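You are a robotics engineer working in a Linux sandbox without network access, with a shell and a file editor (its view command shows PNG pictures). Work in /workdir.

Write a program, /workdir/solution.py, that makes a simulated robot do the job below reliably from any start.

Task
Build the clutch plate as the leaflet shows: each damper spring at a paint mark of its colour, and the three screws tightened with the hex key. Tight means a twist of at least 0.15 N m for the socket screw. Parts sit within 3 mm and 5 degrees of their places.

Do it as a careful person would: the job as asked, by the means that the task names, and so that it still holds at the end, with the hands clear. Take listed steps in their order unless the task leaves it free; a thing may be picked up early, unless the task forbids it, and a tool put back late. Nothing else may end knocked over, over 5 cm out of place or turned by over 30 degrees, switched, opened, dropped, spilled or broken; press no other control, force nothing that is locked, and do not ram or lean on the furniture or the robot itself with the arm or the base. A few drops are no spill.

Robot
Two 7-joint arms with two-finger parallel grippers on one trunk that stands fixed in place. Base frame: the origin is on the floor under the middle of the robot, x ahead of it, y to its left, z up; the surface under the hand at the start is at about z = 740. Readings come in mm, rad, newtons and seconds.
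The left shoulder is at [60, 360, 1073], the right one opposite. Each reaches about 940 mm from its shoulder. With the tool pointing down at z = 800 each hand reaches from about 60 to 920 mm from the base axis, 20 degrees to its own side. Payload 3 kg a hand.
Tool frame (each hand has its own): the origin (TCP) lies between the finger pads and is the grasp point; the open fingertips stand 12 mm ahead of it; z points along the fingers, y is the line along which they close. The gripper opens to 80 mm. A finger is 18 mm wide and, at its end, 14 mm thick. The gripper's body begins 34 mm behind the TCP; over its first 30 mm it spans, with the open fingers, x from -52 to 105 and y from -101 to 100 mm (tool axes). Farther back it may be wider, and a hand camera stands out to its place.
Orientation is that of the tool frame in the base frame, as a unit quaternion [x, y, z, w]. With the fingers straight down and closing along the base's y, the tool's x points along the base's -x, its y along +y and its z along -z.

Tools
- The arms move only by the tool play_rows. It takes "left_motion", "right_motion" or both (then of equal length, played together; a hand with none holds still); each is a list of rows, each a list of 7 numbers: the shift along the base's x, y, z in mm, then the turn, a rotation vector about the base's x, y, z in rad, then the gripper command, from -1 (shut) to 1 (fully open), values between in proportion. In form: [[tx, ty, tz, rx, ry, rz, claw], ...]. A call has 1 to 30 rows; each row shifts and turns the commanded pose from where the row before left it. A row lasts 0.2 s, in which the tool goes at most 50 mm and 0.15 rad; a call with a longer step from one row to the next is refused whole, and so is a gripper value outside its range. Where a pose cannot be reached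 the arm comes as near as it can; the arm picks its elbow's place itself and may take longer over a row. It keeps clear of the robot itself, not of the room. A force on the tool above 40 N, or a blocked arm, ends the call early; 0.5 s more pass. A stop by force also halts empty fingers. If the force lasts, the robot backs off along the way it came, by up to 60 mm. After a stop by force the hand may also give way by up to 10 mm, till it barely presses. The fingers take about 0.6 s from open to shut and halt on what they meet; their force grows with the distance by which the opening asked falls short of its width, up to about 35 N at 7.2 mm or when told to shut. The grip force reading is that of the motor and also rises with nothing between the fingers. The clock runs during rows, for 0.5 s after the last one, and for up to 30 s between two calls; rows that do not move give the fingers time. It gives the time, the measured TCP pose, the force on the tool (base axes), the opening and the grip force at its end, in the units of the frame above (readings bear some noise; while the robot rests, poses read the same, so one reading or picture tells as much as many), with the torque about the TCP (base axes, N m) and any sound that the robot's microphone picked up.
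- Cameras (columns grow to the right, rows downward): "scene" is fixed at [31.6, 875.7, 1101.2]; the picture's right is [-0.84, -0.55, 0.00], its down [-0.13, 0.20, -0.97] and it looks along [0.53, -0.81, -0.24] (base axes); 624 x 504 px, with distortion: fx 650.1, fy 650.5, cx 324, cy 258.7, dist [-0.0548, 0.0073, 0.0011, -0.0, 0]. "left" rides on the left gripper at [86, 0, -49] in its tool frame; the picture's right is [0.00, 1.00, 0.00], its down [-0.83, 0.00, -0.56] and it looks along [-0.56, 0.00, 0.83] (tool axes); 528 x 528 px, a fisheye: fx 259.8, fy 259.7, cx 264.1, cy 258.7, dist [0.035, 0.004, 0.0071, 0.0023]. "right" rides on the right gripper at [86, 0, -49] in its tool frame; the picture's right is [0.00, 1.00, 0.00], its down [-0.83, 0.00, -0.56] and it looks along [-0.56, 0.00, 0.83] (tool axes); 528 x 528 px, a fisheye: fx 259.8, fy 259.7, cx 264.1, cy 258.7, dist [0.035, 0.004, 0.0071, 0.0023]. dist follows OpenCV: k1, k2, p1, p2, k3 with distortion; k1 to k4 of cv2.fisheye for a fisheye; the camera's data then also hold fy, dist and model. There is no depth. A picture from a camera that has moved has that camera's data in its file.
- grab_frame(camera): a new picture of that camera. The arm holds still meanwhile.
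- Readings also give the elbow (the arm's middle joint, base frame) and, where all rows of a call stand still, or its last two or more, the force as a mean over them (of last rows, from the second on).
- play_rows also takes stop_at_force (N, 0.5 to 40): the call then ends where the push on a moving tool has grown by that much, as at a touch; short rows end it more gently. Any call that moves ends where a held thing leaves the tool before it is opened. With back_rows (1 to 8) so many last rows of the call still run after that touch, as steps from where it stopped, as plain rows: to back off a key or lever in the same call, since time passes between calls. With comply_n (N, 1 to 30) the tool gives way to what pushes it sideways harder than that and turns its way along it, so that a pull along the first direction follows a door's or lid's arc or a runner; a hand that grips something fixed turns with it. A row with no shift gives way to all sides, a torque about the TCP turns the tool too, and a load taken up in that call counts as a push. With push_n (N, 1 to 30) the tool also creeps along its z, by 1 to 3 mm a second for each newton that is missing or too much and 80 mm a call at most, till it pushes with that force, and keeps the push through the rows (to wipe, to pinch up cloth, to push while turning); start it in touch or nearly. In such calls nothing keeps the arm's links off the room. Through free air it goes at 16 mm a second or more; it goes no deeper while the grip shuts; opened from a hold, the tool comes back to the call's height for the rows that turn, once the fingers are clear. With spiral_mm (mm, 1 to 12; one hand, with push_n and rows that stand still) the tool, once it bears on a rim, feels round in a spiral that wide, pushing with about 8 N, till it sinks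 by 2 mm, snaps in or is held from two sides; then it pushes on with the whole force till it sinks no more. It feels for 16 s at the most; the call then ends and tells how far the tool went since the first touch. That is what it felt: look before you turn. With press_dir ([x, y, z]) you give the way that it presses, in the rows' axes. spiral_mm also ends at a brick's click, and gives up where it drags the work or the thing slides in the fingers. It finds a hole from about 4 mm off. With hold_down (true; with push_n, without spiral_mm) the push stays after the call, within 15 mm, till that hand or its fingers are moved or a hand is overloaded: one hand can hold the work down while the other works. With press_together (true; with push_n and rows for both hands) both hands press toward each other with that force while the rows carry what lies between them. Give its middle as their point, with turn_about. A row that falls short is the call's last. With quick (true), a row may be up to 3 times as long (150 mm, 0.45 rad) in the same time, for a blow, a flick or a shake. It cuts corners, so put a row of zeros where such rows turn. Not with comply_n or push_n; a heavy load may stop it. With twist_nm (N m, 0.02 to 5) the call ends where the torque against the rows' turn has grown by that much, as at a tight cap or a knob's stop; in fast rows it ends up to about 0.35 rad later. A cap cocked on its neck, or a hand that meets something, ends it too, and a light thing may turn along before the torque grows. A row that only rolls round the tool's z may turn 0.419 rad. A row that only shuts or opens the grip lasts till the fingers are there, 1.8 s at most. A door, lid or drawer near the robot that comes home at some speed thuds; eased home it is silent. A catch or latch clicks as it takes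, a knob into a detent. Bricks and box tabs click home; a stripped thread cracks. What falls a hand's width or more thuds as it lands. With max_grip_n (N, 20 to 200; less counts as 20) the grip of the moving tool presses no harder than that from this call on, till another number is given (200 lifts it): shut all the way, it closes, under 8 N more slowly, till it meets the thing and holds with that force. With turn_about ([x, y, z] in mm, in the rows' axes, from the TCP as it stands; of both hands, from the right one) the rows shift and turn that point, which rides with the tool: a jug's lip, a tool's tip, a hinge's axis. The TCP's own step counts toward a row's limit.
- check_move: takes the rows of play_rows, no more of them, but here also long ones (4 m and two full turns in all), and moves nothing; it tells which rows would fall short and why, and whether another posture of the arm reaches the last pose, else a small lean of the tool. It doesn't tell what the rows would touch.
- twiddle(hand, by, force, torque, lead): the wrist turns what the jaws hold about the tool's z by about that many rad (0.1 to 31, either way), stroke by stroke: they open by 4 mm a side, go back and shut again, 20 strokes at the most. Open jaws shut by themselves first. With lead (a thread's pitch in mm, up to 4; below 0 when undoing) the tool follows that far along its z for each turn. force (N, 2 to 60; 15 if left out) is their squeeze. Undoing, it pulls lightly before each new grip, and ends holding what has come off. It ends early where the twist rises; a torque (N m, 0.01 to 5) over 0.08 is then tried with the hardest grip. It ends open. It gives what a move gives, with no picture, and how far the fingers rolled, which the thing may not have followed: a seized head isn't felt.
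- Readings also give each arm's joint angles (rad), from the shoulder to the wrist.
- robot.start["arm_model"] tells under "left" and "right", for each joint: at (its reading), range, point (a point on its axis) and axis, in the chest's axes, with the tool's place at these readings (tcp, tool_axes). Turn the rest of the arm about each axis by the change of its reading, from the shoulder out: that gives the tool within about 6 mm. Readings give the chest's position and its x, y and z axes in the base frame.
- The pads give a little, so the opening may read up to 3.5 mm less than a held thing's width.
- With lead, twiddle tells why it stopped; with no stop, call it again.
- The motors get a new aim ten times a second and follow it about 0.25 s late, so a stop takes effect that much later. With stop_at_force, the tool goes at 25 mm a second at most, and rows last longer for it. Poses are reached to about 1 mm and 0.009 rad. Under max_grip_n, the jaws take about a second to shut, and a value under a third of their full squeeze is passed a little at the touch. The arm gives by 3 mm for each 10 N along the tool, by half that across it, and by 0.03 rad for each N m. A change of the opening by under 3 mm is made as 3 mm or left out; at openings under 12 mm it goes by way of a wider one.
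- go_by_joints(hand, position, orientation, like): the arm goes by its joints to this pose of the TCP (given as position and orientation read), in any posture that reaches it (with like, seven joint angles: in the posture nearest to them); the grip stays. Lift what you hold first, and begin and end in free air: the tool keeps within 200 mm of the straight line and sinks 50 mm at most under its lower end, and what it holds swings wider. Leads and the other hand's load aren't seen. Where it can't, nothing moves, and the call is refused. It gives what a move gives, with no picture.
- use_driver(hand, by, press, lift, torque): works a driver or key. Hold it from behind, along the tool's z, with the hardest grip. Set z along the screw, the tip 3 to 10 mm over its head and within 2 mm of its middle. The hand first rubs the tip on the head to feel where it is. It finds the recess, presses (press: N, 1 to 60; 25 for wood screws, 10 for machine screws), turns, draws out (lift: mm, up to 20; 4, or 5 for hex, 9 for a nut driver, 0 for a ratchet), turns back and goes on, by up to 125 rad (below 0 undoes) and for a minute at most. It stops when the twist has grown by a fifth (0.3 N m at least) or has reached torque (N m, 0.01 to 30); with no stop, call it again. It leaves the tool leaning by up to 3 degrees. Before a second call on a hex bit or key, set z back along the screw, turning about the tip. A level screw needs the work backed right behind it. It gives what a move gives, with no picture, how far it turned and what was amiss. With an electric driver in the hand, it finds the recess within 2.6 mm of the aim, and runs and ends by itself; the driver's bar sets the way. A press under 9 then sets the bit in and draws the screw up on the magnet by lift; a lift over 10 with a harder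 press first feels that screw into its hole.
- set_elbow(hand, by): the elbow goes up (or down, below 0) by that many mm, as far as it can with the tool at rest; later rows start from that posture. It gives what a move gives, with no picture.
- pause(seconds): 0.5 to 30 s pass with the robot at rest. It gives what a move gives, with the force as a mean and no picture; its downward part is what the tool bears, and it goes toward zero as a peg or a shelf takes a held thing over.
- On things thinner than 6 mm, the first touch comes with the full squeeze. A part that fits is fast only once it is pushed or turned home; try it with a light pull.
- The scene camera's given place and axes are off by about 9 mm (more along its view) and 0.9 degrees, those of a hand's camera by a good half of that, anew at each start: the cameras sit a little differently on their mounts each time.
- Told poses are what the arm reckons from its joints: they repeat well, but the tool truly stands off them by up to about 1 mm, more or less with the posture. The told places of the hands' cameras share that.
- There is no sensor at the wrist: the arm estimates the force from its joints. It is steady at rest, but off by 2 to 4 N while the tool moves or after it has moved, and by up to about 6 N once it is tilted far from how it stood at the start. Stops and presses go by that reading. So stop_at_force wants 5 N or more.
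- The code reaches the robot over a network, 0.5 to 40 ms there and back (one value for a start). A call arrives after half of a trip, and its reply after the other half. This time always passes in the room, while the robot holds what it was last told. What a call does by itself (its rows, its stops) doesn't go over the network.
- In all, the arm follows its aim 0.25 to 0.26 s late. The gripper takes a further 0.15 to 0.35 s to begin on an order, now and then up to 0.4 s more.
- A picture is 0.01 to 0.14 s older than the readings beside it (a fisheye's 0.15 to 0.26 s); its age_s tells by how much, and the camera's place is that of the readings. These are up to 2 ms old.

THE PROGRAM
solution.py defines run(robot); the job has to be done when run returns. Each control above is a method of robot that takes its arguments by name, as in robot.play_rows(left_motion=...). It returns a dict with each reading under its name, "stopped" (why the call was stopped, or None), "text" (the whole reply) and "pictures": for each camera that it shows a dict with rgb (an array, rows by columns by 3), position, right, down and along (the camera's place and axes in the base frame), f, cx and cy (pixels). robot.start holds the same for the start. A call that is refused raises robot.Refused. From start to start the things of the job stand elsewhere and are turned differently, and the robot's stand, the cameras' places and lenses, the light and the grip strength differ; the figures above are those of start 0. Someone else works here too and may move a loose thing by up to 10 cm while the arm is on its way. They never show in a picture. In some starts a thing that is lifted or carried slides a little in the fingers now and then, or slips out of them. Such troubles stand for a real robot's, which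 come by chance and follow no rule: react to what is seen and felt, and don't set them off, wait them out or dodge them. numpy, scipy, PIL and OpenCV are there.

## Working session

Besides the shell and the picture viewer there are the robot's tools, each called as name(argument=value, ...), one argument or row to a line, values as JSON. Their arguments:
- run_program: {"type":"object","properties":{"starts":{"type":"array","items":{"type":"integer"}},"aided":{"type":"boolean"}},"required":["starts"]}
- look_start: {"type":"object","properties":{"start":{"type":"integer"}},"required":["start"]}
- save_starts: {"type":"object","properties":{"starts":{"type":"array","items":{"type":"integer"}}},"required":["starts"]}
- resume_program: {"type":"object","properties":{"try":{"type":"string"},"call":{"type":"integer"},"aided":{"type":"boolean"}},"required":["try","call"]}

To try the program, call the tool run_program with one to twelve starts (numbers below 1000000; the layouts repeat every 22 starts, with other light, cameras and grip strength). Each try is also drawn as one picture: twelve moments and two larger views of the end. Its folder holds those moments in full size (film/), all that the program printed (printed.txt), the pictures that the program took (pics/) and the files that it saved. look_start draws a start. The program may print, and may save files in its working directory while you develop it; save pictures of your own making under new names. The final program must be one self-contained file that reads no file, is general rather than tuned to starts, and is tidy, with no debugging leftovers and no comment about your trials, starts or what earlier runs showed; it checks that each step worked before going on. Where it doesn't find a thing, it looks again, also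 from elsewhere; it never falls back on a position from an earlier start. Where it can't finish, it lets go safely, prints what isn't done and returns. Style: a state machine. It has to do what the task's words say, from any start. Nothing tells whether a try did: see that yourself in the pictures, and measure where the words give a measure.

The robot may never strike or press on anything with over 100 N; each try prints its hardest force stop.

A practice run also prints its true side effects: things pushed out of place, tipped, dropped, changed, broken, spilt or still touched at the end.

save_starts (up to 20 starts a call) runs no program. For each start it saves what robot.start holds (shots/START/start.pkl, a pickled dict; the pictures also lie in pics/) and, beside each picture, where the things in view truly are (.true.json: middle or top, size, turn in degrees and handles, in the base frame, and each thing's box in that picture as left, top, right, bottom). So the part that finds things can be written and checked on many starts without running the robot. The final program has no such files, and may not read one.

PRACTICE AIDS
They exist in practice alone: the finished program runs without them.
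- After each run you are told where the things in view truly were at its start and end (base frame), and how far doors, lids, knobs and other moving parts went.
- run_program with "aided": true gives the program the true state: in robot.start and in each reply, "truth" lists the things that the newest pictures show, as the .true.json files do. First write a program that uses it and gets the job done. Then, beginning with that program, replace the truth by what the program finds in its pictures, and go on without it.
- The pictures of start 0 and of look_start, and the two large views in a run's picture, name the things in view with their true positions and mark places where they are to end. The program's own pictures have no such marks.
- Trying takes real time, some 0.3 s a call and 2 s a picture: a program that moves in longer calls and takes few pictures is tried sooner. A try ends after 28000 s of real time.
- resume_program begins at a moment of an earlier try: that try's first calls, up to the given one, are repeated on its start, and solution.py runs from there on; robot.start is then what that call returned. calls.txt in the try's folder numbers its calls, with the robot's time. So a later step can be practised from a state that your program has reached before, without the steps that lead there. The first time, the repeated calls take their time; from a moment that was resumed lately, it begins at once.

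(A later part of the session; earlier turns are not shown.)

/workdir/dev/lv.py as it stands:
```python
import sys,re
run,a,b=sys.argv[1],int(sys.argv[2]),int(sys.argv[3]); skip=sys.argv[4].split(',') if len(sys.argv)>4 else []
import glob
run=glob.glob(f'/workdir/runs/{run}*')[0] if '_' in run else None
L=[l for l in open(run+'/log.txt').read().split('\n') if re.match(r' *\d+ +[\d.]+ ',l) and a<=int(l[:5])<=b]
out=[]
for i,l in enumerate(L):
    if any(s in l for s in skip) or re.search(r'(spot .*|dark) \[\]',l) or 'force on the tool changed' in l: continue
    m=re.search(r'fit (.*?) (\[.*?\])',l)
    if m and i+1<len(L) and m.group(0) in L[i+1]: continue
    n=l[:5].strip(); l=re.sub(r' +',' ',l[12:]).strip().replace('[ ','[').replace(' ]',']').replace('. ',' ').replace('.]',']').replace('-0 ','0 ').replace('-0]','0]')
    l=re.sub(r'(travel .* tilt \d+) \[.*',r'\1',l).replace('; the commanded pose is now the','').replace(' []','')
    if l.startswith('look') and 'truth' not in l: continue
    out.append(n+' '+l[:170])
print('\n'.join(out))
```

```bash
cd /workdir; echo 220; python3 dev/lv.py 028_start220 432 485 "spot,STATE recover,STATE find" | cut -c1-170 | head -30;  echo 226; python3 dev/lv.py 028_start226 143 206 "yellow,STATE recover,STATE find,travel" | cut -c1-170 | head -14; python3 dev/lv.py 028_start226 185 240 "yellow,STATE recover,STATE find" | cut -c1-170 | head -30
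```

```text
220
432 fit yellow spring [432] q=0.61 [544.6 122.2 792.2] d [-2.1 0.1 7.9] deg [0 0 0]
432 TROUBLE the yellow spring does not sit rightly
435 travel left [601.7 119.4 895.3] yaw 1 tilt 0
437 loose [([545.0, 122.0, 797.0], 0)]
439 travel left [581.6 49.1 851.8] yaw 1 tilt 0
442 travel left [579.2 189.1 851.8] yaw 1 tilt 0
444 fit yellow spring [437, 441, 444] q=0.66 [545.8 121.9 790.7] d [0 0 0] deg [0 0 0]
444 fit yellow spring [444] q=0.66 [546 121.8 790.5] d [0.1 -0.2 -0.2] deg [0 0 0]
444 aim yellow spring [545.8 121.9 790.7] axis [1.5 -21.9] cost 15.0 hold 23 10.0 slant 26 truth [([547.0, 122.0, 790.0], 90)]
444 STATE pick yellow spring 8
445 grip left 25 -> 25.1
448 travel left [545.8 125.6 838.9] yaw 2 tilt 26
450 fit yellow spring [437, 441, 444, 450] q=0.60 [546 122.1 790.7] d [0 0 0] deg [0 0 0]
450 fit yellow spring [450] q=0.67 [545.9 122.3 791.3] d [-0.1 0.2 0.5] deg [0 0 0]
450 aim yellow spring [546 122.1 790.7] axis [1.9 -23] cost 15.0 hold 23 10.0 slant 27 truth [([547.0, 122.0, 790.0], 90)]
450 grip left 25 -> 25.1
452 feel [546.2 125.8 806.9] off [-0.2 -0.3 0.6] F [0.3, 1.2, -0.6] w 25.1
453 grip left 0 -> 0.0
454 grip left 25 -> 25.1
454 TROUBLE the jaws did not close rightly on the yellow spring
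458 travel left [400 470 1250] yaw 0 tilt 0
459 travel right [601.9 121.7 890.9] yaw 2 tilt 0
461 loose [([545.0, 120.0, 797.0], 0)]
463 travel right [582.5 49.3 847.5] yaw 2 tilt 0
468 travel right [578.7 189.2 847.5] yaw 2 tilt 0
470 fit yellow spring [461, 465, 470] q=0.56 [545.2 120.4 790.8] d [-0.1 0 0] deg [0 0 0]
470 fit yellow spring [470] q=0.63 [545.2 120.4 790.8] d [0 0 0] deg [0 0 0]
470 MISSED the yellow spring cannot be grasped there
471 travel right [400 -360 1370] yaw 0 tilt 0
472 travel left [600.5 116.8 895.3] yaw 0 tilt 0
226
147 spot red spring [(0.73, [652.0, -56.0]), (0.7, [868.0, -4.0])]
147 loose [([708.0, 403.0, 750.0], 0), ([879.0, 5.0, 750.0], 0)]
150 spot red spring [(0.75, [708.0, 403.0])]
150 loose [([879.0, 5.0, 750.0], 0), ([708.0, 403.0, 750.0], 0)]
156 fit red spring [150, 153, 156] q=0.64 [708.1 402.9 750] d [0.1 0 0] deg [0 0 0]
156 fit red spring [156] q=0.83 [709.2 403.3 748.9] d [1 0.4 -1.1] deg [0 0 0]
156 aim red spring [708.1 402.9 750] axis [179 0] cost 1.3 hold 0 0.0 slant 0 truth [([708.0, 404.0, 750.0], 102)]
156 STATE pick red spring 12
157 grip left 48 -> 48.5
160 fit red spring [150, 153, 156, 160] q=0.58 [708.1 403 750] d [-0.1 -0.2 0] deg [0 0 0]
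160 fit red spring [160] q=0.57 [708.4 405.1 747.6] d [0.3 2.2 -2.4] deg [0 0 0]
160 aim red spring [708.1 403 750] axis [178 0] cost 1.3 hold 0 0.0 slant 0 truth [([708.0, 404.0, 750.0], 102)]
160 grip left 48 -> 48.5
162 feel [708.1 403 765] off [0 0.4 0.3] F [-1.2, 0.3, 1.4] w 48.5
185 fit red spring [185] q=0.71 [741.7 -55.1 785.7] d [0.5 -0.2 1.4] deg [0 0 0.1]
185 STATE next_step red spring 11
185 MISSED the left camera cannot be brought there
186 travel left [400 470 1250] yaw 0 tilt 0
186 MISSED the right camera cannot be brought there
187 travel right [400 -360 1370] yaw 0 tilt 0
188 travel left [671.2 232.1 1000.8] yaw 0 tilt 0
191 travel left [781.5 321.9 988.8] yaw 0 tilt 0
194 travel left [601.5 342.3 988.8] yaw 0 tilt 0
197 travel left [685.9 -58.2 1028.8] yaw 60 tilt 0
199 spot red spring [(0.75, [742.0, -57.0]), (0.74, [652.0, -57.0]), (0.67, [850.0, -13.0])]
200 travel left [600.9 72.3 1000.8] yaw 0 tilt 0
202 spot red spring [(0.67, [664.0, -69.0]), (0.61, [762.0, -69.0])]
203 travel left [400 470 1250] yaw 0 tilt 0
204 travel right [651 -281.2 996.7] yaw 0 tilt 0
206 spot friction washer [(0.72, [626.0, -423.0])]
206 spot preload ring [(0.93, [624.0, -347.0])]
206 spot cover [(0.77, [784.0, -423.0])]
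206 TROUBLE no red spring is within reach
209 travel right [400 -360 1370] yaw 0 tilt 0
210 travel left [671.4 232.9 1000.8] yaw 0 tilt 0
212 loose
213 travel left [781.2 323 988.8] yaw 0 tilt 0
215 loose
216 travel left [601.2 342.8 988.8] yaw 0 tilt 0
218 loose
219 travel left [687.1 -57.4 1028.8] yaw 60 tilt 0
221 spot red spring [(0.75, [741.0, -56.0]), (0.74, [651.0, -56.0]), (0.67, [849.0, -12.0])]
221 loose [([877.0, 5.0, 750.0], 0)]
221 MISSED the left camera cannot be brought there
```

```bash
cd /workdir; ls; wc -l src/*.py; cat src/h_job.py
```

```text
dev
pics
runs
shots
solution.py
src
start0
v
  120 src/a_head.py
  206 src/b_vision.py
  207 src/c_shapes.py
  116 src/d_parts.py
  145 src/e_room.py
  295 src/f_arm.py
  665 src/h_job.py
 1754 total
# ---------------------------------------------------------------- the job

LOOKOUTS = {'left': [(-50, 310), (60, 400), (-120, 420), (-20, 0), (-120, 150), (-70, -200)],
            'right': [(-70, -240), (60, -340), (-120, -380), (-20, 0), (-120, -100), (-70, 200)]}
SEARCH = [0 * X, *0.9 * heading(round_the_clock(6)), *1.7 * heading(round_the_clock(12))]
SIDEWAYS = (0, 1, 1, 0, 0, 0)
HEAD_TOP = 10 * X  # the top of a screw in its own frame
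SEATED_HEAD = 802.6  # its level when the screw is home
LEFT_FOR_KEY = 1.6  # how far above that the fingers leave it
SOCKET_DEPTH = 4.9
TWIST = 0.3
PATIENCE = 12  # setbacks that one step may have


def measure(room, part, views):
    """The pose of a part from several views; the first of them gave its rough place."""
    if part.kind is SCREW:
        return measure_screw(room, part, views)
    shape, eye = part.kind.shape, views[0].eye
    pose, share = fit(views, shape, part.pose, shape.play)
    if share < shape.sure:
        turns = [frame(turn=rotation_of(part.pose)) @ lean for lean in (frame(), *shape.leans)]
        starts = [along_sight(frame(place_of(part.pose)) @ turn, eye, resting(part.kind, 0 * Z, turn, level)[2, 3])
                  for level in room.surfaces(part) for turn in turns]
        rough = sorted((fit(views, shape, start, shape.play, (6, 3)) for start in starts), key=lambda item: -item[1])
        fine = [fit(views, shape, start, shape.play) for start, _ in rough[:4]]
        pose, share = max([(pose, share), *fine], key=lambda item: item[1])
    return confirm(room.seated(Part(part.kind, shape.steadied(pose))), shape, views)


def measure_screw(room, part, views):
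    for hole in room.holes():
        if apart(hole, part.pose) < 9:
            pose, share = fit(views, SCREW_HEAD, hole, SIDEWAYS, (3, 2))
            if share > SCREW_HEAD.sure:
                return confirm(Part(SCREW, pose), SCREW_HEAD, views)
    rough = sweep(views, SCREW.shape, place_of(part.pose), room.surfaces(part))
    pose, share = fit(views, SCREW.shape, rough, SCREW.shape.play, (3, 2, 2))
    if share < 0.42:
        raise Missed('what was sighted is no screw')
    return confirm(room.seated(Part(SCREW, SCREW.shape.steadied(pose))), SCREW.shape, views)


def confirm(part, shape, views):
    """The part at its exact place on its level, if the last view still shows it there."""
    pose = fit(views, shape, part.pose, np.c_[part.pose[:2, :3], np.zeros((2, 3))], (3, 2))[0]
    if fit(views[-1:], shape, pose, [0.3, 0.3, 0.3, 0, 0, 0], (3,))[1] < (0.35 if part.kind is SCREW else 0.18):
        raise Missed(f'the {part.kind.name} is not where it was seen')
    return Part(part.kind, pose)


def measure_key(view, tool, held):
    """The key's pose in the jaws: slid to where the handle's end shows, and swung to where the tip shows."""
    shape = KEY_SHAFT
    for reaches in ((16, 8, 4, 2), (4, 2)):
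        start = fit([view], KEY_HANDLE, tool @ held, (6, 0, 0, 0, 0, 0), reaches)[0] @ UPRIGHT
        shaft, share = fit([view], shape, start, shape.play)
        if share < shape.sure:
            rough = max((fit([view], shape, start @ lean, shape.play, (6, 3)) for lean in shape.leans), key=lambda item: item[1])
            shaft, share = fit([view], shape, rough[0], shape.play)
        if share < shape.sure:
            raise Missed('the tip of the key does not show')
        held = inverse(tool) @ shaft @ inverse(UPRIGHT)
        along = unit(np.cross(Y, held[:3, 2]))
        held[:3, :2] = np.c_[along, np.cross(held[:3, 2], along)]
    return held


def righted(load):
    """The key as it would hang if it had not swung in the jaws."""
    return load._replace(pose=frame(place_of(load.pose), rotation_of(inverse(load.hold.pose))))


def key_on(point, load, yaw=0.0):
    """The hand's pose with the key upright and its tip at a point."""
    return frame(point + KEY_LENGTH * Z, yaw * Z) @ inverse(load.pose)


class Job:
    """The state machine. Each state is a method that returns the next one."""

    def __init__(self, robot):
        self.robot, self.room = robot, None
        self.faults = (Trouble, robot.Refused, cv2.error, ValueError)  # the last two from views that show nothing to fit
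        self.arms = {side: Arm(robot, side) for side in ('left', 'right')}
        self.arm, self.parked = None, set()
        self.todo, self.untightened = [], []
        self.step = None  # the step whose seat the part in hand goes to
        self.target, self.views = None, []  # the grasp that is planned, and the views that it rests on
        self.socket, self.stroke, self.misses = None, 0, 0  # where the key turns, and how far at a time
        self.setbacks, self.lost_at = 0, None
        self.doubts = 0  # how often the part has been checked since it was last taken
        self.vacant = []  # seats that have been felt to be empty since then

    def use(self, side):
        """Work with this arm, the other being out of the way."""
        for other in self.arms.keys() - self.parked - {side}:
            self.arms[other].park()
        self.arm, self.parked = self.arms[side], self.arms.keys() - {side}
        if self.arm.disc is not None:
            self.room.disc = self.arm.disc
        return self.arm

    # ---- getting ready

    def find_disc(self):
        left = self.arms['left']
        views = [View(picture, told_pose(picture)) for picture in map(self.robot.start['pictures'].get, self.arms)]
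        for place in ((520, 200, 1080), (680, 150, 1080), None):
            found = [item for view in views for item in spot(view, WINDOWS, frame((600, 0, DISC_LEVEL)), 260, 3)]
            score, pose = max(found, key=lambda item: item[0], default=(0, None))
            if score > 0.55:
                break
            if place is None:
                raise Trouble('the clutch disc is not in sight')
            left.glide(hand_pose(place))
            views = [left.look()]
        self.room = Room(frame(place_of(pose), wrapped(rotation_of(pose)[2], np.pi / 3) * Z))
        for arm in self.arms.values():
            arm.room = self.room
        return self.calibrate

    def calibrate(self):
        """Learn where each camera truly sits, and read the paint marks."""
        for side in ('left', 'right'):
            if self.arms[side].disc is not None:
                continue
            arm, views, tools = self.use(side), [], []
            for yaw, slant, aside in ((-1.2, 0.2, 0), (0, 0.35, 0.4), (0, 0.35, -0.4), (1.2, 0.2, 0)):
                views.append(arm.look_at(place_of(self.room.disc), 180 + 15 * self.setbacks, yaw, 2, slant, aside))
                tools.append(arm.pose)
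            arm.mount, disc = calibrate(views, tools, arm.mount, self.room.disc)
            bare_steel = np.vstack([radius * heading(round_the_clock(60)) for radius in (32, 72)])
            arm.gain = 100 / np.median([view.colours_at(carry(disc, bare_steel)) for view in views], (0, 1))
            marks = np.median([view.colours_at(carry(disc, MARK_RADIUS * heading(SIXTHS))) for view in views], 0)
            colours = [RED_SPRING if hue(c, RED) > hue(c, YELLOW) else YELLOW_SPRING for c in marks * arm.gain]
            if colours.count(RED_SPRING) != 3:
                raise Trouble('the paint marks cannot be read')
            arm.disc = self.room.disc = disc
            self.room.built = [Part(KEY, disc @ KEY_IN_STAND)]
            self.todo = leaflet(colours)
        return self.next_step

    def next_step(self):
        self.setbacks, self.doubts, self.vacant = 0, 0, []
        self.room.foot = LEAFLET_FOOT[0]
        for arm in self.arms.values():
            arm.failures = []
        if self.todo and self.todo[0].kind is KEY:
            self.room.loose += [part for part in self.room.built if part.kind is KEY]
            self.room.built = [part for part in self.room.built if part.kind is not KEY]
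        return self.find if self.todo else None

    # ---- planning

    def grasp(self, part):
        """The easiest grasp of a part that also lets the hand do the next thing with it."""
        kind, best = part.kind, NO_CHOICE
        maps = self.room.maps(self.room.others(part.pose))
        groups = [[Choice(hold.cost, part.pose @ kind.alike @ hold.pose, hold, part)] for hold in kind.holds]
        stood_up = part.pose[2, 0] > 0.99 and part.pose[2, 3] > DISC_LEVEL
        if kind is SCREW and not stood_up:
            groups += [[Choice(hold.cost, part.pose @ hold.pose, hold, part) for hold in pinches(part.pose, pitch)]
                       for pitch in (0, 0.15, -0.15, 0.3, -0.3, 0.45, -0.45)]
        for group in groups:
            options = [option._replace(cost=option.cost + self.reluctance(option.pose)) for option in group]
            hold = group[0].hold
            choice = self.arm.choose(options, hand_points(hold.opening, hold.opening - hold.width), maps, min(best.cost, 50))
            if choice is not NO_CHOICE:
                load = Part(kind, inverse(choice.hold.pose), choice.hold)
                cost = choice.cost + self.release(load, best.cost - choice.cost, not stood_up).cost
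                best = min(best, choice._replace(cost=cost + (self.effort(load) if kind is KEY else 0)), key=cost_of)
        return best

    def reluctance(self, poses):
        """A cost for turning the hand far, and for a low slant."""
        return 0.1 * turn_between(poses, self.arm.goal) + 100 * (slant_of(poses) > 0.9)

    def open_steps(self, kind):
        """The steps that come next; like parts may go in in any order."""
        return list(takewhile(lambda step: step.kind is kind, self.todo))

    def release(self, load, limit=np.inf, may_rest=True):
        """The easiest pose from which a load can be let go: on its seat, or else where it can be taken better."""
        kind, best, rough = load.kind, NO_CHOICE, load.hold.give > 3
        if not rough:
            options = []
            for step in self.open_steps(kind):
                poses = self.arm.disc @ step.pose @ kind.alike @ inverse(load.pose)
                options += [Choice(extra / 4 + 100 * (slant_of(poses) > 0.45), shifted(poses, (kind.drop + extra) * Z), part=step)
                            for extra in (0, 2, 6, 8, 11)]
            best = self.arm.choose(options, hand_points(round(load.hold.width + 4)), [(self.room.heights(1), 0)], 50)
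        if rough or (kind is SCREW and may_rest):
            for rests in (stands(), beds(kind))[rough:]:
                if min(cost for cost, _ in rests) < min(best.cost, limit):
                    best = min(best, self.put_down(load, rests, min(best.cost, limit)), key=cost_of)
        return best

    def put_down(self, load, rests, limit=np.inf):
        """The easiest pose in which a load can be put down in one of these ways."""
        options = [Choice(cost, shifted(self.arm.disc @ rest, 3 * Z) @ load.kind.alike @ inverse(load.pose))
                   for cost, rest in rests]
        maps = self.room.maps(self.room.loose, (20, 6))
        return self.arm.choose(options, hand_with(load, load.hold.opening), maps, limit)

    def effort(self, load):
        """A cost for the strokes that the key, so held, needs at the screws."""
        heights = self.room.heights(4)
        poses = [key_on(carry(self.arm.disc @ screw, HEAD_TOP), load) for screw in self.untightened]
        return sum(4 / angle if angle > 1.3 else 50 for _, angle in (self.arm.stroke(pose, heights) for pose in poses))

    def take_aim(self, part):
        self.target = self.grasp(part)
        if self.target is NO_CHOICE:
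            raise Missed(f'the {part.kind.name} cannot be grasped there')
        return self.target

    # ---- finding and taking a part

    def note_parts(self, view, centre, half):
        """Bring the room's loose parts up to date within a square."""
        room, wanted = self.room, [step.kind for step in self.todo]
        kinds = {kind.name: kind for kind in wanted if kind is wanted[0] or (kind.pat and kind.side == self.arm.side)}
        room.loose = [part for part in room.loose
                      if part.kind.name not in kinds or np.abs(place_of(part.pose) - centre)[:2].max() > half]
        for kind in kinds.values():
            parts = []
            for part in self.sight(view, kind, centre, half):
                if self.is_new(part) and all(apart(part.pose, other.pose) > kind.shape.radius for other in parts):
                    parts.append(part)
            room.loose += parts[:wanted.count(kind) + 2 * (kind is SCREW)]

    def sight(self, view, kind, centre, half):
        """What looks like a part of this kind, the clearest first. After a setback a flat part may lean on anything."""
        room, shape, middle = self.room, kind.shape, centre + kind.rest * Z
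        if self.setbacks and kind is self.todo[0].kind and isinstance(shape, Plate):
            found = [item for plane in room.rests(shape, centre, half) for item in spot(view, shape, plane, shape.radius / 5)]
            return [Part(kind, pose) for _, pose in sorted(found, key=lambda item: -item[0])]
        found = dark_spots(view, middle, half) if kind is SCREW else spot(view, shape, frame(middle), half)
        return [room.settled(Part(kind, pose), view.eye) for _, pose in found]

    def is_new(self, part):
        """Whether what was sighted lies on the table and is none of the parts that are built in."""
        x, back = self.room.on_board(place_of(part.pose))[0], LEAFLET_FOOT[self.setbacks > 0]
        known = [other.pose for other in self.room.built if other.kind is part.kind and part.kind is not WASHER]
        return TABLE_EDGE + 4 < x < back and all(apart(other, part.pose) > 13 for other in known + self.vacant)

    def survey(self, centre):
        y = self.room.on_board(centre)[1]
        arm = self.use(self.arm.side if abs(y) < 160 else 'left' if y > 0 else 'right')
        self.note_parts(arm.look_at(centre, 300), centre, 210)

    def find(self):
        """Look for the next part, farther and farther afield, till one is found that a hand can take."""
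        kind, tried = self.todo[0].kind, []
        for centre in [self.lost_at, *[self.room.at(place, 0) for place in LOOKOUTS[kind.side]]]:
            if centre is not None:
                with suppress(Missed):
                    self.survey(self.room.ground(centre))
            first = self.arm.side if self.setbacks else kind.side
            for side in sorted(self.arms, key=lambda side: (len(self.arms[side].failures) // 2, side != first)):
                parts = [part for part in self.room.loose if part.kind is kind
                         and not any(side == other and apart(pose, part.pose) < 10 for other, pose in tried)]
                if parts:
                    self.use(side)
                for grasp, part in sorted(zip(map(self.grasp, parts), parts), key=self.urgency):
< truncated lines 285-353 >
...ose) < np.inf for pose in way):
                for corner in corners:
                    arm.glide(corner, 20)
                return

    def close_on(self, grasp):
        arm, (kind, pose, _), hold = self.arm, grasp.part, grasp.hold
        arm.grip(hold.opening)
        if turn_between(grasp.pose, arm.goal) > 0.5:
            arm.travel(shifted(grasp.pose, 32 * Z))
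        arm.glide(shifted(grasp.pose, 22 * Z))
        arm.failures.append(grasp.pose)
        if arm.feel(shifted(grasp.pose, -hold.plunge * Z), 9, 5) > 2.5 + hold.plunge:
            raise Trouble(f'the fingers met something on their way to the {kind.name}')
        arm.grip(0)
        if abs(arm.width - hold.width) > hold.give:
            arm.grip(hold.opening)
            raise Trouble(f'the jaws did not close rightly on the {kind.name}')
        arm.failures.pop()
        held = inverse(arm.pose) @ grasp.pose @ inverse(hold.pose)
        held[1, 3] = inverse(hold.pose)[1, 3]
        if isinstance(kind.shape, Rod):
            held[:3, :3] = hold.pose[:3, :3].T
        arm.load = Part(kind, held, hold)
        self.room.loose = self.room.others(pose)

    def check_load(self, view):
        """See that the part is still in the jaws. Follow a screw or the key if it has turned or slid there."""
        arm, (kind, held, hold) = self.arm, self.arm.load
        if abs(arm.width - hold.width) > hold.give:
            raise Trouble(f'the {kind.name} is no longer rightly in the jaws')
        pose = arm.pose @ held
        if kind is KEY:
            with suppress(Missed):
                pose = arm.pose @ measure_key(view, arm.pose, held)
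        elif kind is SCREW and hold.give < 3:
            slide, swing = np.r_[2 * pose[2, :3], 0, 0, 0], (0, 0, 0.6, 0, 10, 0)
            seen, share = fit([view], SCREW.shape, pose, [slide, swing], (10, 6, 3, 2))
            if share > 0.55 and (turn_between(seen, pose) > 0.12 or abs(seen[2, 3] - pose[2, 3]) > 1):
                pose = seen
        arm.load = arm.load._replace(pose=inverse(arm.pose) @ pose)

    # ---- putting a part in

    def place(self):
        arm, kind = self.arm, self.arm.load.kind
        load = righted(arm.load) if kind is KEY else arm.load
        release = self.release(load)
        if release is NO_CHOICE:
            raise Trouble(f'the {kind.name} cannot be put in as it is held')
        if release.part is None:
            self.set_down(release.pose)
            return self.find
        self.step = release.part
        arm.travel(shifted(release.pose, kind.entry * Z))
        view = arm.look()
        self.check_load(view)
        pose = shifted(release.pose @ load.pose @ inverse(arm.load.pose), self.drift(view))
        height = kind.entry
        for offset in SEARCH:
            arm.glide(shifted(pose, offset + height * Z))
            left = arm.feel(shifted(pose, offset - 0.5 * Z))
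            if left < kind.leeway:
                break
            height = left + 6
            arm.lift(6)
        else:
            raise Trouble(f'the {kind.name} does not go in')
        self.let_go(6)
        return self.run_down if kind is SCREW else self.check

    def drift(self, view):
        """How far the disc lies from its known place, as the arm sees it in its present posture."""
        disc, share = fit([view], MARKS, self.arm.disc, [1, 1, 0, 0, 0, 0], (3, 2))
        return (place_of(disc) - place_of(self.arm.disc)) * (share > 0.25)

    def let_go(self, play):
        arm = self.arm
        self.room.loose.insert(0, Part(arm.load.kind, arm.pose @ arm.load.pose))
        arm.grip(arm.width + play)
        arm.load = None
        arm.lift(30)

    def set_down(self, pose):
        """Put the load down on a free place."""
        arm = self.arm
        self.setbacks += 0.5
        arm.travel(shifted(pose, 12 * Z))
        self.check_load(arm.look())
        arm.feel(shifted(pose, -7 * Z), 6, 2)
        self.let_go(12)

    def pat(self, top, opening):
        """Press lightly with the fingertips on what stands at a point. Returns how much higher than that it is."""
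        arm = self.arm
        poses = np.array([hand_pose(top, yaw, pitch) @ frame((9 * np.sign(pitch), 0, -12))
                          for yaw in round_the_clock(12) for pitch in (0, 0.2, -0.2, 0.4, -0.4)])
        options = [Choice(turn_between(poses, arm.goal) + 2 * (slant_of(poses) > 0.1), poses)]
        pose = arm.choose(options, hand_points(opening), self.room.maps()).pose
        if pose is None:
            raise Missed(f'the {arm.side} hand cannot reach the seat')
        arm.grip(opening)
        arm.travel(shifted(pose, 12 * Z))
        excess = arm.feel(shifted(pose, -6 * Z), 10) - 6
        arm.lift(25)
        return excess

    def check(self):
        """Feel that the part lies flat on its seat, and see that it is there and rightly turned."""
        arm, (kind, seat, _) = self.arm, self.step
        seat = arm.disc @ seat
        self.doubts += 1
        excess = self.pat(place_of(seat) + kind.pat[1] * Z, kind.pat[0]) if kind.pat else 0
        if excess < -2.5:
            self.rule_out(seat)
        view = arm.look_at(place_of(seat), 130, bearing(-arm.goal[:3, 0]))
        shape, slack = STEEL_ON_STEEL.get(kind.name, kind.shape), kind.tolerance / 3
        pose, share = fit([view], shape, seat, slack * np.array([1, 1, 1, 0, 0, 2]), (round(6 * slack), 6, 3, 2))
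        miss = length((carry(pose, shape.hull) - carry(seat, shape.hull))[:, :2]).max()
        if abs(excess) > 1.7 or share < 0.15 or miss > kind.tolerance:
            raise Trouble(f'the {kind.name} does not sit rightly')
        return self.tick_off(seat)

    def rule_out(self, seat):
        self.vacant.append(seat)
        self.room.loose = self.room.others(seat)
        raise Trouble(f'there is no {self.step.kind.name} on its seat')

    def tick_off(self, pose):
        self.room.loose = self.room.others(pose)
        self.room.built.append(Part(self.step.kind, pose))
        self.todo = [step for step in self.todo if step is not self.step]
        return self.next_step

    # ---- the screws

    def run_down(self):
        """Start the screw with the fingers and run it down till it stands a little short of the cover."""
        angles = {side: self.finger_stroke(arm, self.step.pose)[1] for side, arm in self.arms.items()}
        arm = self.use(self.arm.side if angles[self.arm.side] > 2.5 else max(angles, key=angles.get))
        screw = self.gauge_screw(arm.disc @ self.step.pose)
        turns = (carry(screw, HEAD_TOP)[2] - SEATED_HEAD - LEFT_FOR_KEY) / LEAD
        if turns < 0.7:
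            self.untightened.append(inverse(arm.disc) @ screw)
            return self.tick_off(screw)
        self.setbacks += 1
        start, stroke = self.finger_stroke(arm, inverse(arm.disc) @ screw)
        if stroke < 1:
            raise Trouble('the screw cannot be run down')
        count = int(np.ceil(2 * np.pi * turns / stroke))
        angle = 2 * np.pi * turns / count
        arm.travel(shifted(start, 20 * Z))
        arm.feel(start, 9, 5)
        for index in range(count):
            if index:
                arm.turn(-angle, place_of(screw), step=0.4)
            arm.grip(0)
            turned_well = abs(arm.width - 12.2) < 2 and arm.turn(angle, place_of(screw), LEAD, 0.4)
            arm.grip(20)
            if not turned_well:
                raise Trouble('the screw does not turn in the fingers')
        arm.lift(20)
        return self.run_down

    def finger_stroke(self, arm, screw):
        return arm.stroke(hand_pose(place_of(arm.disc @ screw) + 15 * Z), self.room.heights(4))

    def gauge_screw(self, screw):
        """Feel how high a screw stands in its post, and see just where."""
        arm = self.arm
        self.lost_at = place_of(screw)
        excess = self.pat(place_of(screw) + 6 * Z, 0) - 4
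        if excess < -9:
            self.rule_out(screw)
        arm.grip(20)
        pose, share = fit([arm.look()], SCREW_HEAD, shifted(screw, excess * Z), SIDEWAYS, (3, 2))
        if share < 0.45 or apart(pose, screw) > 2.5 or excess > 2:
            raise Trouble('the screw does not stand in its post')
        self.lost_at = None
        return pose

    def gauge_key(self):
        """Feel on the disc's facing how deep the key sits in the jaws, and see there where its tip is."""
        arm = self.arm
        wanted = self.plan_stroke() if self.untightened else arm.goal
        places = carry(arm.disc, FACING_RADIUS * heading(round_the_clock(18)) + (FACING_LEVEL - DISC_LEVEL) * Z)
        poses = np.array([key_on(place, arm.load, yaw) for place in places for yaw in round_the_clock(18)])
        options = [Choice(apart(poses, wanted) / 40 + turn_between(poses, wanted), poses)]
        touch = arm.choose(options, hand_points(24), self.room.maps(margins=[4])).pose
        if touch is None:
            raise Missed('the key does not reach the disc')
        arm.travel(shifted(touch, 22 * Z))
        arm.failures.append(touch)
        arm.glide(shifted(touch, 9 * Z))
        held = arm.load.pose @ frame((10 - arm.feel(shifted(touch, -10 * Z), 5, 2)) * Z)
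        held[2, 3] = np.clip(held[2, 3], -2, 10)
        arm.lift(8)
        arm.load = arm.load._replace(pose=measure_key(arm.look(), arm.pose, held))
        arm.failures.pop()
        return self.aim_key if self.untightened else self.place

    def plan_stroke(self):
        """The hand's pose at the beginning of the widest stroke on the next screw."""
        arm = self.arm
        self.socket = carry(arm.disc @ self.untightened[0], HEAD_TOP)
        start, self.stroke = arm.stroke(key_on(self.socket, arm.load), self.room.heights(4))
        return start

    def aim_key(self):
        """See the screw from right above it, and set the key on it; after misses a little off the middle."""
        arm, start = self.arm, self.plan_stroke()
        arm.travel(shifted(start, 30 * Z))
        screw, share = fit([arm.look()], SCREW_HEAD, arm.disc @ self.untightened[0], SIDEWAYS, (4, 3, 2))
        if share < 0.35:
            raise Missed('the screw does not show')
        self.socket = carry(screw, HEAD_TOP) + SEARCH[self.misses // 2 % 7]
        pose = key_on(self.socket, arm.load, bearing((start @ arm.load.pose)[:3, 0]))
        arm.glide(shifted(pose, 3 * Z))
        arm.feel(shifted(pose, -7.5 * Z), 5, 1.5)
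        return self.drive

    def drive(self):
        """One stroke of the key. Lightly pressed, it drops into the hexagon as it begins to turn."""
        arm, width, left, tight = self.arm, self.arm.width, self.stroke, False
        while self.depth() < 4 and left > max(0.4, self.stroke - 3) and not tight:
            tight = self.wind(min(left, 1.25), push_n=3, press_dir=[0, 0, -1])
            left -= 1.25
            if self.depth() < 4 and not tight:
                arm.feel(shifted(arm.goal, (self.depth() - 6) * Z), 5, 1.5)
        inside = tight or 2.8 < self.depth() < 7
        tight = tight or (inside and self.wind(left))
        sunk = np.clip(self.depth() - SOCKET_DEPTH * inside, -1, 1.5)
        self.untightened[0][2, 3] -= min(sunk, self.socket[2] - SEATED_HEAD)
        arm.turn(-0.12 - max(arm.width - width, 0) / 16, self.socket)
        if inside:
            self.right_key()
        arm.lift(30, 6)
        self.misses = 0 if inside else self.misses + 1
        self.setbacks += 0.3 if inside else 0.5
        if tight:
            self.untightened.pop(0)
            self.setbacks = 0
        return self.gauge_key

    def right_key(self):
        """Undo the key's swing in the jaws by turning the hand round the handle while the socket holds the tip."""
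        arm, load = self.arm, righted(self.arm.load)
        if turn_between(load.pose, arm.load.pose) > 0.04:
            arm.slide(arm.goal @ arm.load.pose @ inverse(load.pose))
            arm.load = load

    def depth(self):
        """How far the key's tip lies under the top of the screw."""
        return self.socket[2] - carry(self.arm.pose @ self.arm.load.pose, -KEY_LENGTH * Z)[2]

    def wind(self, angle, **options):
        """Turn the key in the screw. Tells whether it has come tight, so that the handle pries the jaws apart."""
        arm, axis, pried = self.arm, self.socket, self.arm.width + 0.6
        while angle > 0.1 and arm.width < pried:
            start = arm.pose
            if arm.turn(angle, axis, LEAD, 0.1, twist_nm=TWIST, **options):
                break
            angle -= rotation_of(start @ inverse(arm.pose))[2] % (2 * np.pi) + 0.25
            if arm.width < pried:
                arm.turn(0.25, axis, step=0.05)
        return arm.width >= pried

    # ---- trouble and the end

    def recover(self):
        """Free the hand, put down what it may still hold, and take up the step again."""
        arm = self.arm
        if any(other.disc is None for other in self.arms.values()):
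            return self.calibrate if self.room else self.find_disc
        arm.wait(1)
        if arm.load and arm.width < 3:
            self.lost_at = np.r_[place_of(arm.pose)[:2], BOARD_LEVEL]
            arm.load = None
        arm.raise_elbow()
        arm.slide(shifted(arm.goal, 30 * Z), 10)
        if arm.load and arm.load.kind is KEY:
            return self.gauge_key
        if arm.load:
            self.put_away()
        return self.find

    def give_up(self):
        """Say what is not done, and let go of the load where it does no harm."""
        arm = self.arm
        undone = [step.kind.name for step in self.todo or leaflet([RED_SPRING, YELLOW_SPRING] * 3)]
        print('Not in place:', ', '.join(undone) + '.', 'Screws put in but not tightened:', len(self.untightened))
        for attempt in (self.put_away, self.lower):
            if arm and arm.load:
                with suppress(*self.faults):
                    attempt()

    def put_away(self):
        """Return the key to its stand, or lay another load on a free place."""
        arm, load = self.arm, self.arm.load
        arm.load = load._replace(hold=load.hold._replace(width=arm.width))
        if load.kind is KEY:
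            self.place()
        elif (pose := self.put_down(arm.load, beds(load.kind)).pose) is not None:
            self.set_down(pose)
        else:
            raise Trouble(f'there is no free place for the {load.kind.name}')

    def lower(self):
        """Let go of the load on whatever lies under it."""
        arm = self.arm
        arm.feel(shifted(arm.goal, (TABLE_LEVEL - arm.goal[2, 3]) * Z), 6, 20)
        self.let_go(12)

    def clear_hands(self):
        if self.arm:
            with suppress(*self.faults):
                self.arm.park()


def run(robot):
    job = Job(robot)
    state = job.find_disc
    while state and job.setbacks < PATIENCE:
        try:
            state = state()
        except job.faults:
            job.setbacks += 1
            state = job.recover
    if state:
        job.give_up()
    job.clear_hands()
```

```bash
cd /workdir; sed -n 280,358p src/h_job.py; cat src/a_head.py src/d_parts.py
```

```text
        yaw = 0 if grasp is NO_CHOICE or kind is SCREW else bearing(-grasp.pose[:3, 0])
        self.views = [arm.look_at(place_of(pose), 150, yaw)]
        self.note_parts(self.views[0], place_of(pose) - kind.rest * Z, 50)
        near = [part for part in room.loose if part.kind is kind and apart(part.pose, pose) < 22]
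        if not near and (kind is SCREW or not self.setbacks):
            raise Missed(f'the {kind.name} is not where it was seen')
        rough = min(near, key=lambda part: apart(part.pose, pose), default=part)  # it may lean too much to be spotted
        if kind is SCREW or grasp is NO_CHOICE or self.setbacks:
            self.views += [arm.look_at(place_of(rough.pose), 100, yaw, 0.6, 0.5, aside) for aside in (0.7, -0.7)]
            part = measure(room, rough, self.views)
            if not self.is_new(part):
                raise Missed(f'what was sighted is no loose {kind.name}')
            room.foot = max(room.foot, room.on_board(place_of(part.pose))[0] + 2)
        else:
            part = Part(kind, fit(self.views, kind.shape, rough.pose, [4, 4, 0, 0, 0, 10])[0])
        room.loose = [part, *[other for other in room.others(part.pose) if other is not rough]]
        self.lost_at = None
        for step in self.open_steps(kind):
            seat = arm.disc @ step.pose
            if apart(seat, part.pose) < 3 and kind is not KEY:
                self.step = step
                if kind is SCREW:
                    return self.run_down
                if self.doubts < 2:
                    return self.check
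                if part.pose[2, 3] < seat[2, 3] + 2 and self.grasp(part) is NO_CHOICE:
                    return self.tick_off(seat)
        self.take_aim(part)
        return self.pick

    def pick(self):
        arm, grasp = self.arm, self.target
        arm.grip(grasp.hold.opening)
        arm.travel(shifted(grasp.pose, 32 * Z))
        grasp = self.take_aim(measure(self.room, grasp.part, [*self.views, arm.look()]))
        self.close_on(grasp)
        self.doubts, self.vacant = 0, []
        way_out = self.room.way_out(grasp.part)
        if way_out.any():
            arm.lift(3)
            arm.glide(shifted(arm.goal, way_out), 8)
        arm.lift(45 if arm.load.kind is KEY else 30)
        self.check_load(arm.look())
        if arm.load.kind is KEY:
            return self.gauge_key
        self.draw_in()
        return self.place

    def draw_in(self):
        """Bring a load away from the table's edge while it is still low, round what stands in the way."""
        arm, heights, points = self.arm, self.room.heights(6, self.room.loose), self.arm.points()
        gap = self.room.on_board(place_of(arm.goal))[0] - TABLE_EDGE
        for aside in (0, 40, -40, 80, -80) if gap < 70 else ():
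            corners = [shifted(arm.goal, (x, y, 10)) for x, y in ((0, 0), (0, aside), (110 - gap, aside))]
            way = np.vstack([np.linspace(*corners[:2], 8), np.linspace(*corners[1:], 10)])
            if all(self.room.headroom(heights, carry(pose, points)) > 6 and arm.strain(pose) < np.inf for pose in way):
                for corner in corners:
                    arm.glide(corner, 20)
                return

    def close_on(self, grasp):
        arm, (kind, pose, _), hold = self.arm, grasp.part, grasp.hold
        arm.grip(hold.opening)
        if turn_between(grasp.pose, arm.goal) > 0.5:
            arm.travel(shifted(grasp.pose, 32 * Z))
        arm.glide(shifted(grasp.pose, 22 * Z))
        arm.failures.append(grasp.pose)
        if arm.feel(shifted(grasp.pose, -hold.plunge * Z), 9, 5) > 2.5 + hold.plunge:
            raise Trouble(f'the fingers met something on their way to the {kind.name}')
        arm.grip(0)
        if abs(arm.width - hold.width) > hold.give:
            arm.grip(hold.opening)
            raise Trouble(f'the jaws did not close rightly on the {kind.name}')
        arm.failures.pop()
        held = inverse(arm.pose) @ grasp.pose @ inverse(hold.pose)
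        held[1, 3] = inverse(hold.pose)[1, 3]
        if isinstance(kind.shape, Rod):
            held[:3, :3] = hold.pose[:3, :3].T
        arm.load = Part(kind, held, hold)
"""Builds the clutch plate: washer, hub, springs, washer, preload ring, cover and three screws.

Lengths are in mm and angles in rad. A pose is a 4 x 4 matrix in the base frame. Places on the
assembly board are given from the middle of the clutch disc's top face."""

from collections import namedtuple
from contextlib import suppress
from functools import lru_cache
from itertools import product, takewhile

import cv2
import numpy as np
from numpy.lib.stride_tricks import sliding_window_view
from scipy import ndimage
from scipy.optimize import least_squares
from scipy.spatial.transform import Rotation

X, Y, Z = np.eye(3)


class Trouble(Exception):
    """A step did not work."""


class Missed(Trouble):
    """A thing was not seen or cannot be reached; nothing has been touched."""


# ---------------------------------------------------------------- geometry

def frame(position=(0, 0, 0), turn=(0, 0, 0)):
    """Pose from a position and a rotation vector."""
    pose = np.eye(4)
    pose[:3, :3] = cv2.Rodrigues(np.array(turn, float))[0]
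    pose[:3, 3] = position
    return pose


def inverse(pose):
    return np.linalg.inv(pose)


def carry(pose, points):
    return np.asarray(points) @ pose[:3, :3].T + pose[:3, 3]


def place_of(pose):
    return pose[..., :3, 3]


def rotation_of(pose):
    return Rotation.from_matrix(pose[:3, :3]).as_rotvec()


def shifted(pose, shift):
    return frame(shift) @ pose


def raised(pose, level):
    return shifted(pose, max(0, level - pose[2, 3]) * Z)


def spun(pose, angle, point):
    """The pose turned about the upright through a point."""
    return frame(point, angle * Z) @ frame(-point) @ pose


def attitude(yaw, rise):
    """Pose whose x axis has this heading and rises by this angle."""
    return frame(turn=yaw * Z) @ frame(turn=-rise * Y)


def slant_of(tool):
    """How far the fingers are from pointing straight down."""
    return np.arccos(np.clip(-tool[..., 2, 2], -1, 1))


def hand_pose(position, yaw=0.0, pitch=0.0, roll=0.0):
    """Tool pose with the fingers down; at yaw 0 the camera is on the robot's side."""
    return frame(position, yaw * Z) @ frame(turn=pitch * Y) @ frame(turn=roll * X) @ frame(turn=np.pi * Y)


def dot(a, b):
    return (a * b).sum(-1)


def length(vector):
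    return np.linalg.norm(vector, axis=-1)


def unit(vector):
    return vector / (length(vector)[..., None] + 1e-12)


def heading(angle):
    angle = np.asarray(angle, float)
    return np.stack([np.cos(angle), np.sin(angle), 0 * angle], -1)


def bearing(vector):
    return np.arctan2(vector[1], vector[0])


def wrapped(angle, period=2 * np.pi):
    return (angle + period / 2) % period - period / 2


def round_the_clock(count):
    return np.arange(count) * 2 * np.pi / count


def apart(a, b):
    """Level distance between two poses."""
    return length((place_of(a) - place_of(b))[..., :2])


def turn_between(a, b):
    return np.arccos(np.clip(((a * b)[..., :3, :3].sum((-1, -2)) - 1) / 2, -1, 1))


# ---------------------------------------------------------------- the parts and the leaflet's steps

COVER_LEVEL, FACING_LEVEL, DISC_LEVEL, BOARD_LEVEL, TABLE_LEVEL = 794.8, 780.3, 778.3, 752.3, 740.3
DISC_RADIUS, FACING_RADIUS = 140, 117.5
SPARE_PLACES = [(x, side * y) for x in (-18, 35, 90) for y in (210, 290) for side in (-1, 1)]
KEY_STAND = (-144, -350)
LEAD = 1.25

# rest: height of the origin over what the part lies on. alike: turns that leave the part the same.
# entry: lift from which it is lowered onto its seat. drop: least lift at which it is let go.
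# leeway: how early it may touch down on its seat, having slid in the jaws.
# pat: the jaws' opening for a pat on the seated part, and the height of its top there over the origin.
# tolerance: how far any point of the seated part may lie from its place.
Kind = namedtuple('Kind', 'name shape side rest holds alike entry drop leeway pat tolerance', defaults=[None, 3.2])
# A way to hold a part: the hand's pose in the part's frame, and the jaws before and in the grip, give or take.
# plunge: how much deeper the fingertips go if nothing stops them. A hold that gives over 3 only serves to move the part.
Hold = namedtuple('Hold', 'cost pose opening width give plunge', defaults=[2.5, 0])
Part = namedtuple('Part', 'kind pose hold', defaults=[None])


def spins(count, axis=Z):
    return np.array([frame(turn=angle * axis) for angle in round_the_clock(count)])


def ring(name, shape):
    thickness = shape.thickness
    holds = [Hold(cost + 8 * abs(pitch), hand_pose((gap - thickness) * Z, 0, pitch) @ frame(-12 * Z), 68, 57.1, plunge=1.8)
             for cost, gap in ((0, 0.4), (3, 1.4)) for pitch in (0, 0.1, -0.1, 0.2, -0.2)]
    return Kind(name, shape, 'right', thickness, holds, spins(36), 30, 3, 2.5, (48, 0))


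def spring(name, tint):
    """Taken by its ends, a spring lies centred in the jaws. Its sides come next, and last its corners, if it is jammed."""
    holds = [Hold(cost + abs(offset) / 2, hand_pose((0, offset, height), np.pi / 2), opening, 34.5)
             for cost, height, opening in ((0, 15, 48), (4, 16.5, 42)) for offset in (0, -3, 3, -6, 6, -8, 8, -10, 10)]
    holds += [Hold(12, hand_pose(20.3 * Z, np.pi / 2), 42, 34.5, plunge=1.5)]
    holds += [Hold(cost + abs(offset) / 6, hand_pose((offset, 0, height)), opening, 18.5)
              for cost, height, opening in ((5, 9, 30), (9, 15.5, 25)) for offset in (0, -6, 6)]
    holds += [Hold(7, hand_pose(0 * Z, 0, pitch) @ frame(-10 * Z), 30, 18.5) for pitch in (0.2, -0.2)]
    holds += [Hold(height - 10 + abs(offset) / 4, frame(turn=tilt * Y) @ hand_pose((0, offset, height), np.pi / 2), 46, 36, 4)
              for height in (11, 13, 14.5) for tilt in (0.2, -0.2, 0.4, -0.4) for offset in (0, -10, 10)]
    rolls = (0, -0.12, 0.12, -0.24, 0.24, -0.4, 0.4, -0.55, 0.55)
    alike = np.vstack([spins(2) @ frame(turn=roll * X) for roll in rolls])
    return Kind(name, Painted(34, 19.4, tint), 'left', 10, holds, alike, 18, 5.5, 2.5, (0, 9.7))


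def boss_holds(height, width):
    return [Hold(0, hand_pose(height * Z, yaw), width + 14, width) for yaw in np.arange(4) * np.pi / 6]


def screw_holds():
    """By the head, at these angles to the screw."""
    return [Hold(cost, frame(6 * X, np.radians(angle - 90) * Y) @ frame((offset, 0, -depth)), 22, 12.2)
            for angle in (0, 10, -10, 20, -20, 32, 45, 56, 63, 69, 74)
            for cost, offset, depth in ((0, 0, 7), (0.3, 0, 9.3), (2, 3, 9.3), (2, -3, 9.3), (3, 5.5, 9.3), (3, -5.5, 9.3))]


def pinches(screw, pitch):
    """Rough holds from above that take a screw anyhow as it lies, good enough to carry it to a free place."""
    hull, head, holds = carry(screw, SCREW.shape.hull), carry(screw, 6 * X), []
    for yaw in round_the_clock(36):
        closing = heading(yaw + np.pi / 2)
        across = (hull - head) @ closing
        tips = np.r_[head[:2], hull[:, 2].min() + 1.8] + closing * (across.min() + across.max()) / 2
        skew = abs(np.sin(2 * (yaw - bearing(screw[:3, 0])))) * length(screw[:2, 0])
        pose = inverse(screw) @ hand_pose(tips, yaw, pitch)
        for offset in (0, 2.5, -2.5, 5, -5, 7, -7):
            lift = max(0, 9 * abs(pitch) - offset * pitch)
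            holds.append(Hold(6 + offset ** 2 / 12 + skew + lift, pose @ frame((offset, 0, -12 - lift)), 28, 14, 9.5))
    return holds


def key_holds():
    """By the handle, at slants at which it does not hide the tip from the camera."""
    slants = [0 * Z, *[slant * way for slant in (0.17, 0.28, 0.38) for way in heading(round_the_clock(8))]]
    return [Hold(4 * length(slant), hand_pose(0 * Z, 0, *slant[:2]), 34, 15.2) for slant in slants if slant[0] < 0.13]


WASHER = ring('friction washer', Ring(3, RED, 0.34))
BLUE_RING = ring('preload ring', Ring(2, BLUE, 0.5))
RED_SPRING, YELLOW_SPRING = spring('red spring', RED), spring('yellow spring', YELLOW)
HUB = Kind('hub', Plate(hub_rims(), 6, STEEL, 3, (21.5, 26)), 'left', 6, boss_holds(17, 43), spins(3), 48, 0, 8.5, (50, 0))
COVER = Kind('cover', Plate(cover_rims(), 2.5, STEEL, 3, (26, 11.5)), 'right', 2.5, boss_holds(13.5, 51.9),
             spins(3), 34, 0, 8.5, (58, 0))
SCREW = Kind('screw', Screw((-9.7, 2, 3.8), *SCREW_HEAD.sections), 'right', 10, screw_holds(), spins(36, X), 11, 0, 3.4)
KEY = Kind('hex key', Key(), 'right', KEY_LENGTH, key_holds(), spins(2), 55, 0, 12, tolerance=14)
KEY_IN_STAND = frame((*KEY_STAND, BOARD_LEVEL + KEY_LENGTH - DISC_LEVEL), np.pi / 2 * Z)


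def leaflet(colours):
    """The parts in their order with their seats; colours tells which spring each paint mark asks for."""
    springs = [Part(kind, frame(WINDOW_RADIUS * heading(angle) + 6 * Z, (angle + np.pi / 2) * Z))
               for kind in (RED_SPRING, YELLOW_SPRING) for angle, mark in zip(SIXTHS, colours) if mark is kind]
    screws = [Part(SCREW, frame(POST_RADIUS * heading(angle) + 22 * Z) @ UPRIGHT) for angle in THIRDS]
    return [Part(WASHER, frame(3 * Z)), Part(HUB, frame(9 * Z)), *springs, Part(WASHER, frame(12 * Z)),
            Part(BLUE_RING, frame(14 * Z)), Part(COVER, frame(16.5 * Z)), *screws, Part(KEY, KEY_IN_STAND)]


def resting(kind, place, turn, level):
    """The pose in which a part, so turned, just touches a surface."""
    return frame((*place[:2], level - carry(turn, kind.shape.hull)[:, 2].min())) @ turn


def stands():
    """Poses of a screw that stands on its tip on the disc's facing."""
    return [(6, resting(SCREW, FACING_RADIUS * heading(angle), UPRIGHT, FACING_LEVEL - DISC_LEVEL))
            for angle in np.radians(np.arange(90, 271, 15))]


def beds(kind):
    """Poses in which a part can be laid on the board. A screw is best left with its head towards the robot."""
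    rises = (0, 0.27, 0.6, -0.45, -0.65) if kind is SCREW else (0,)
    return [(14 + abs(yaw) + 5 * abs(rise), resting(kind, place, attitude(np.pi + yaw, rise), BOARD_LEVEL - DISC_LEVEL))
            for place in SPARE_PLACES for yaw in (0, -0.8, 0.8, -1.6, 1.6) for rise in rises]
```

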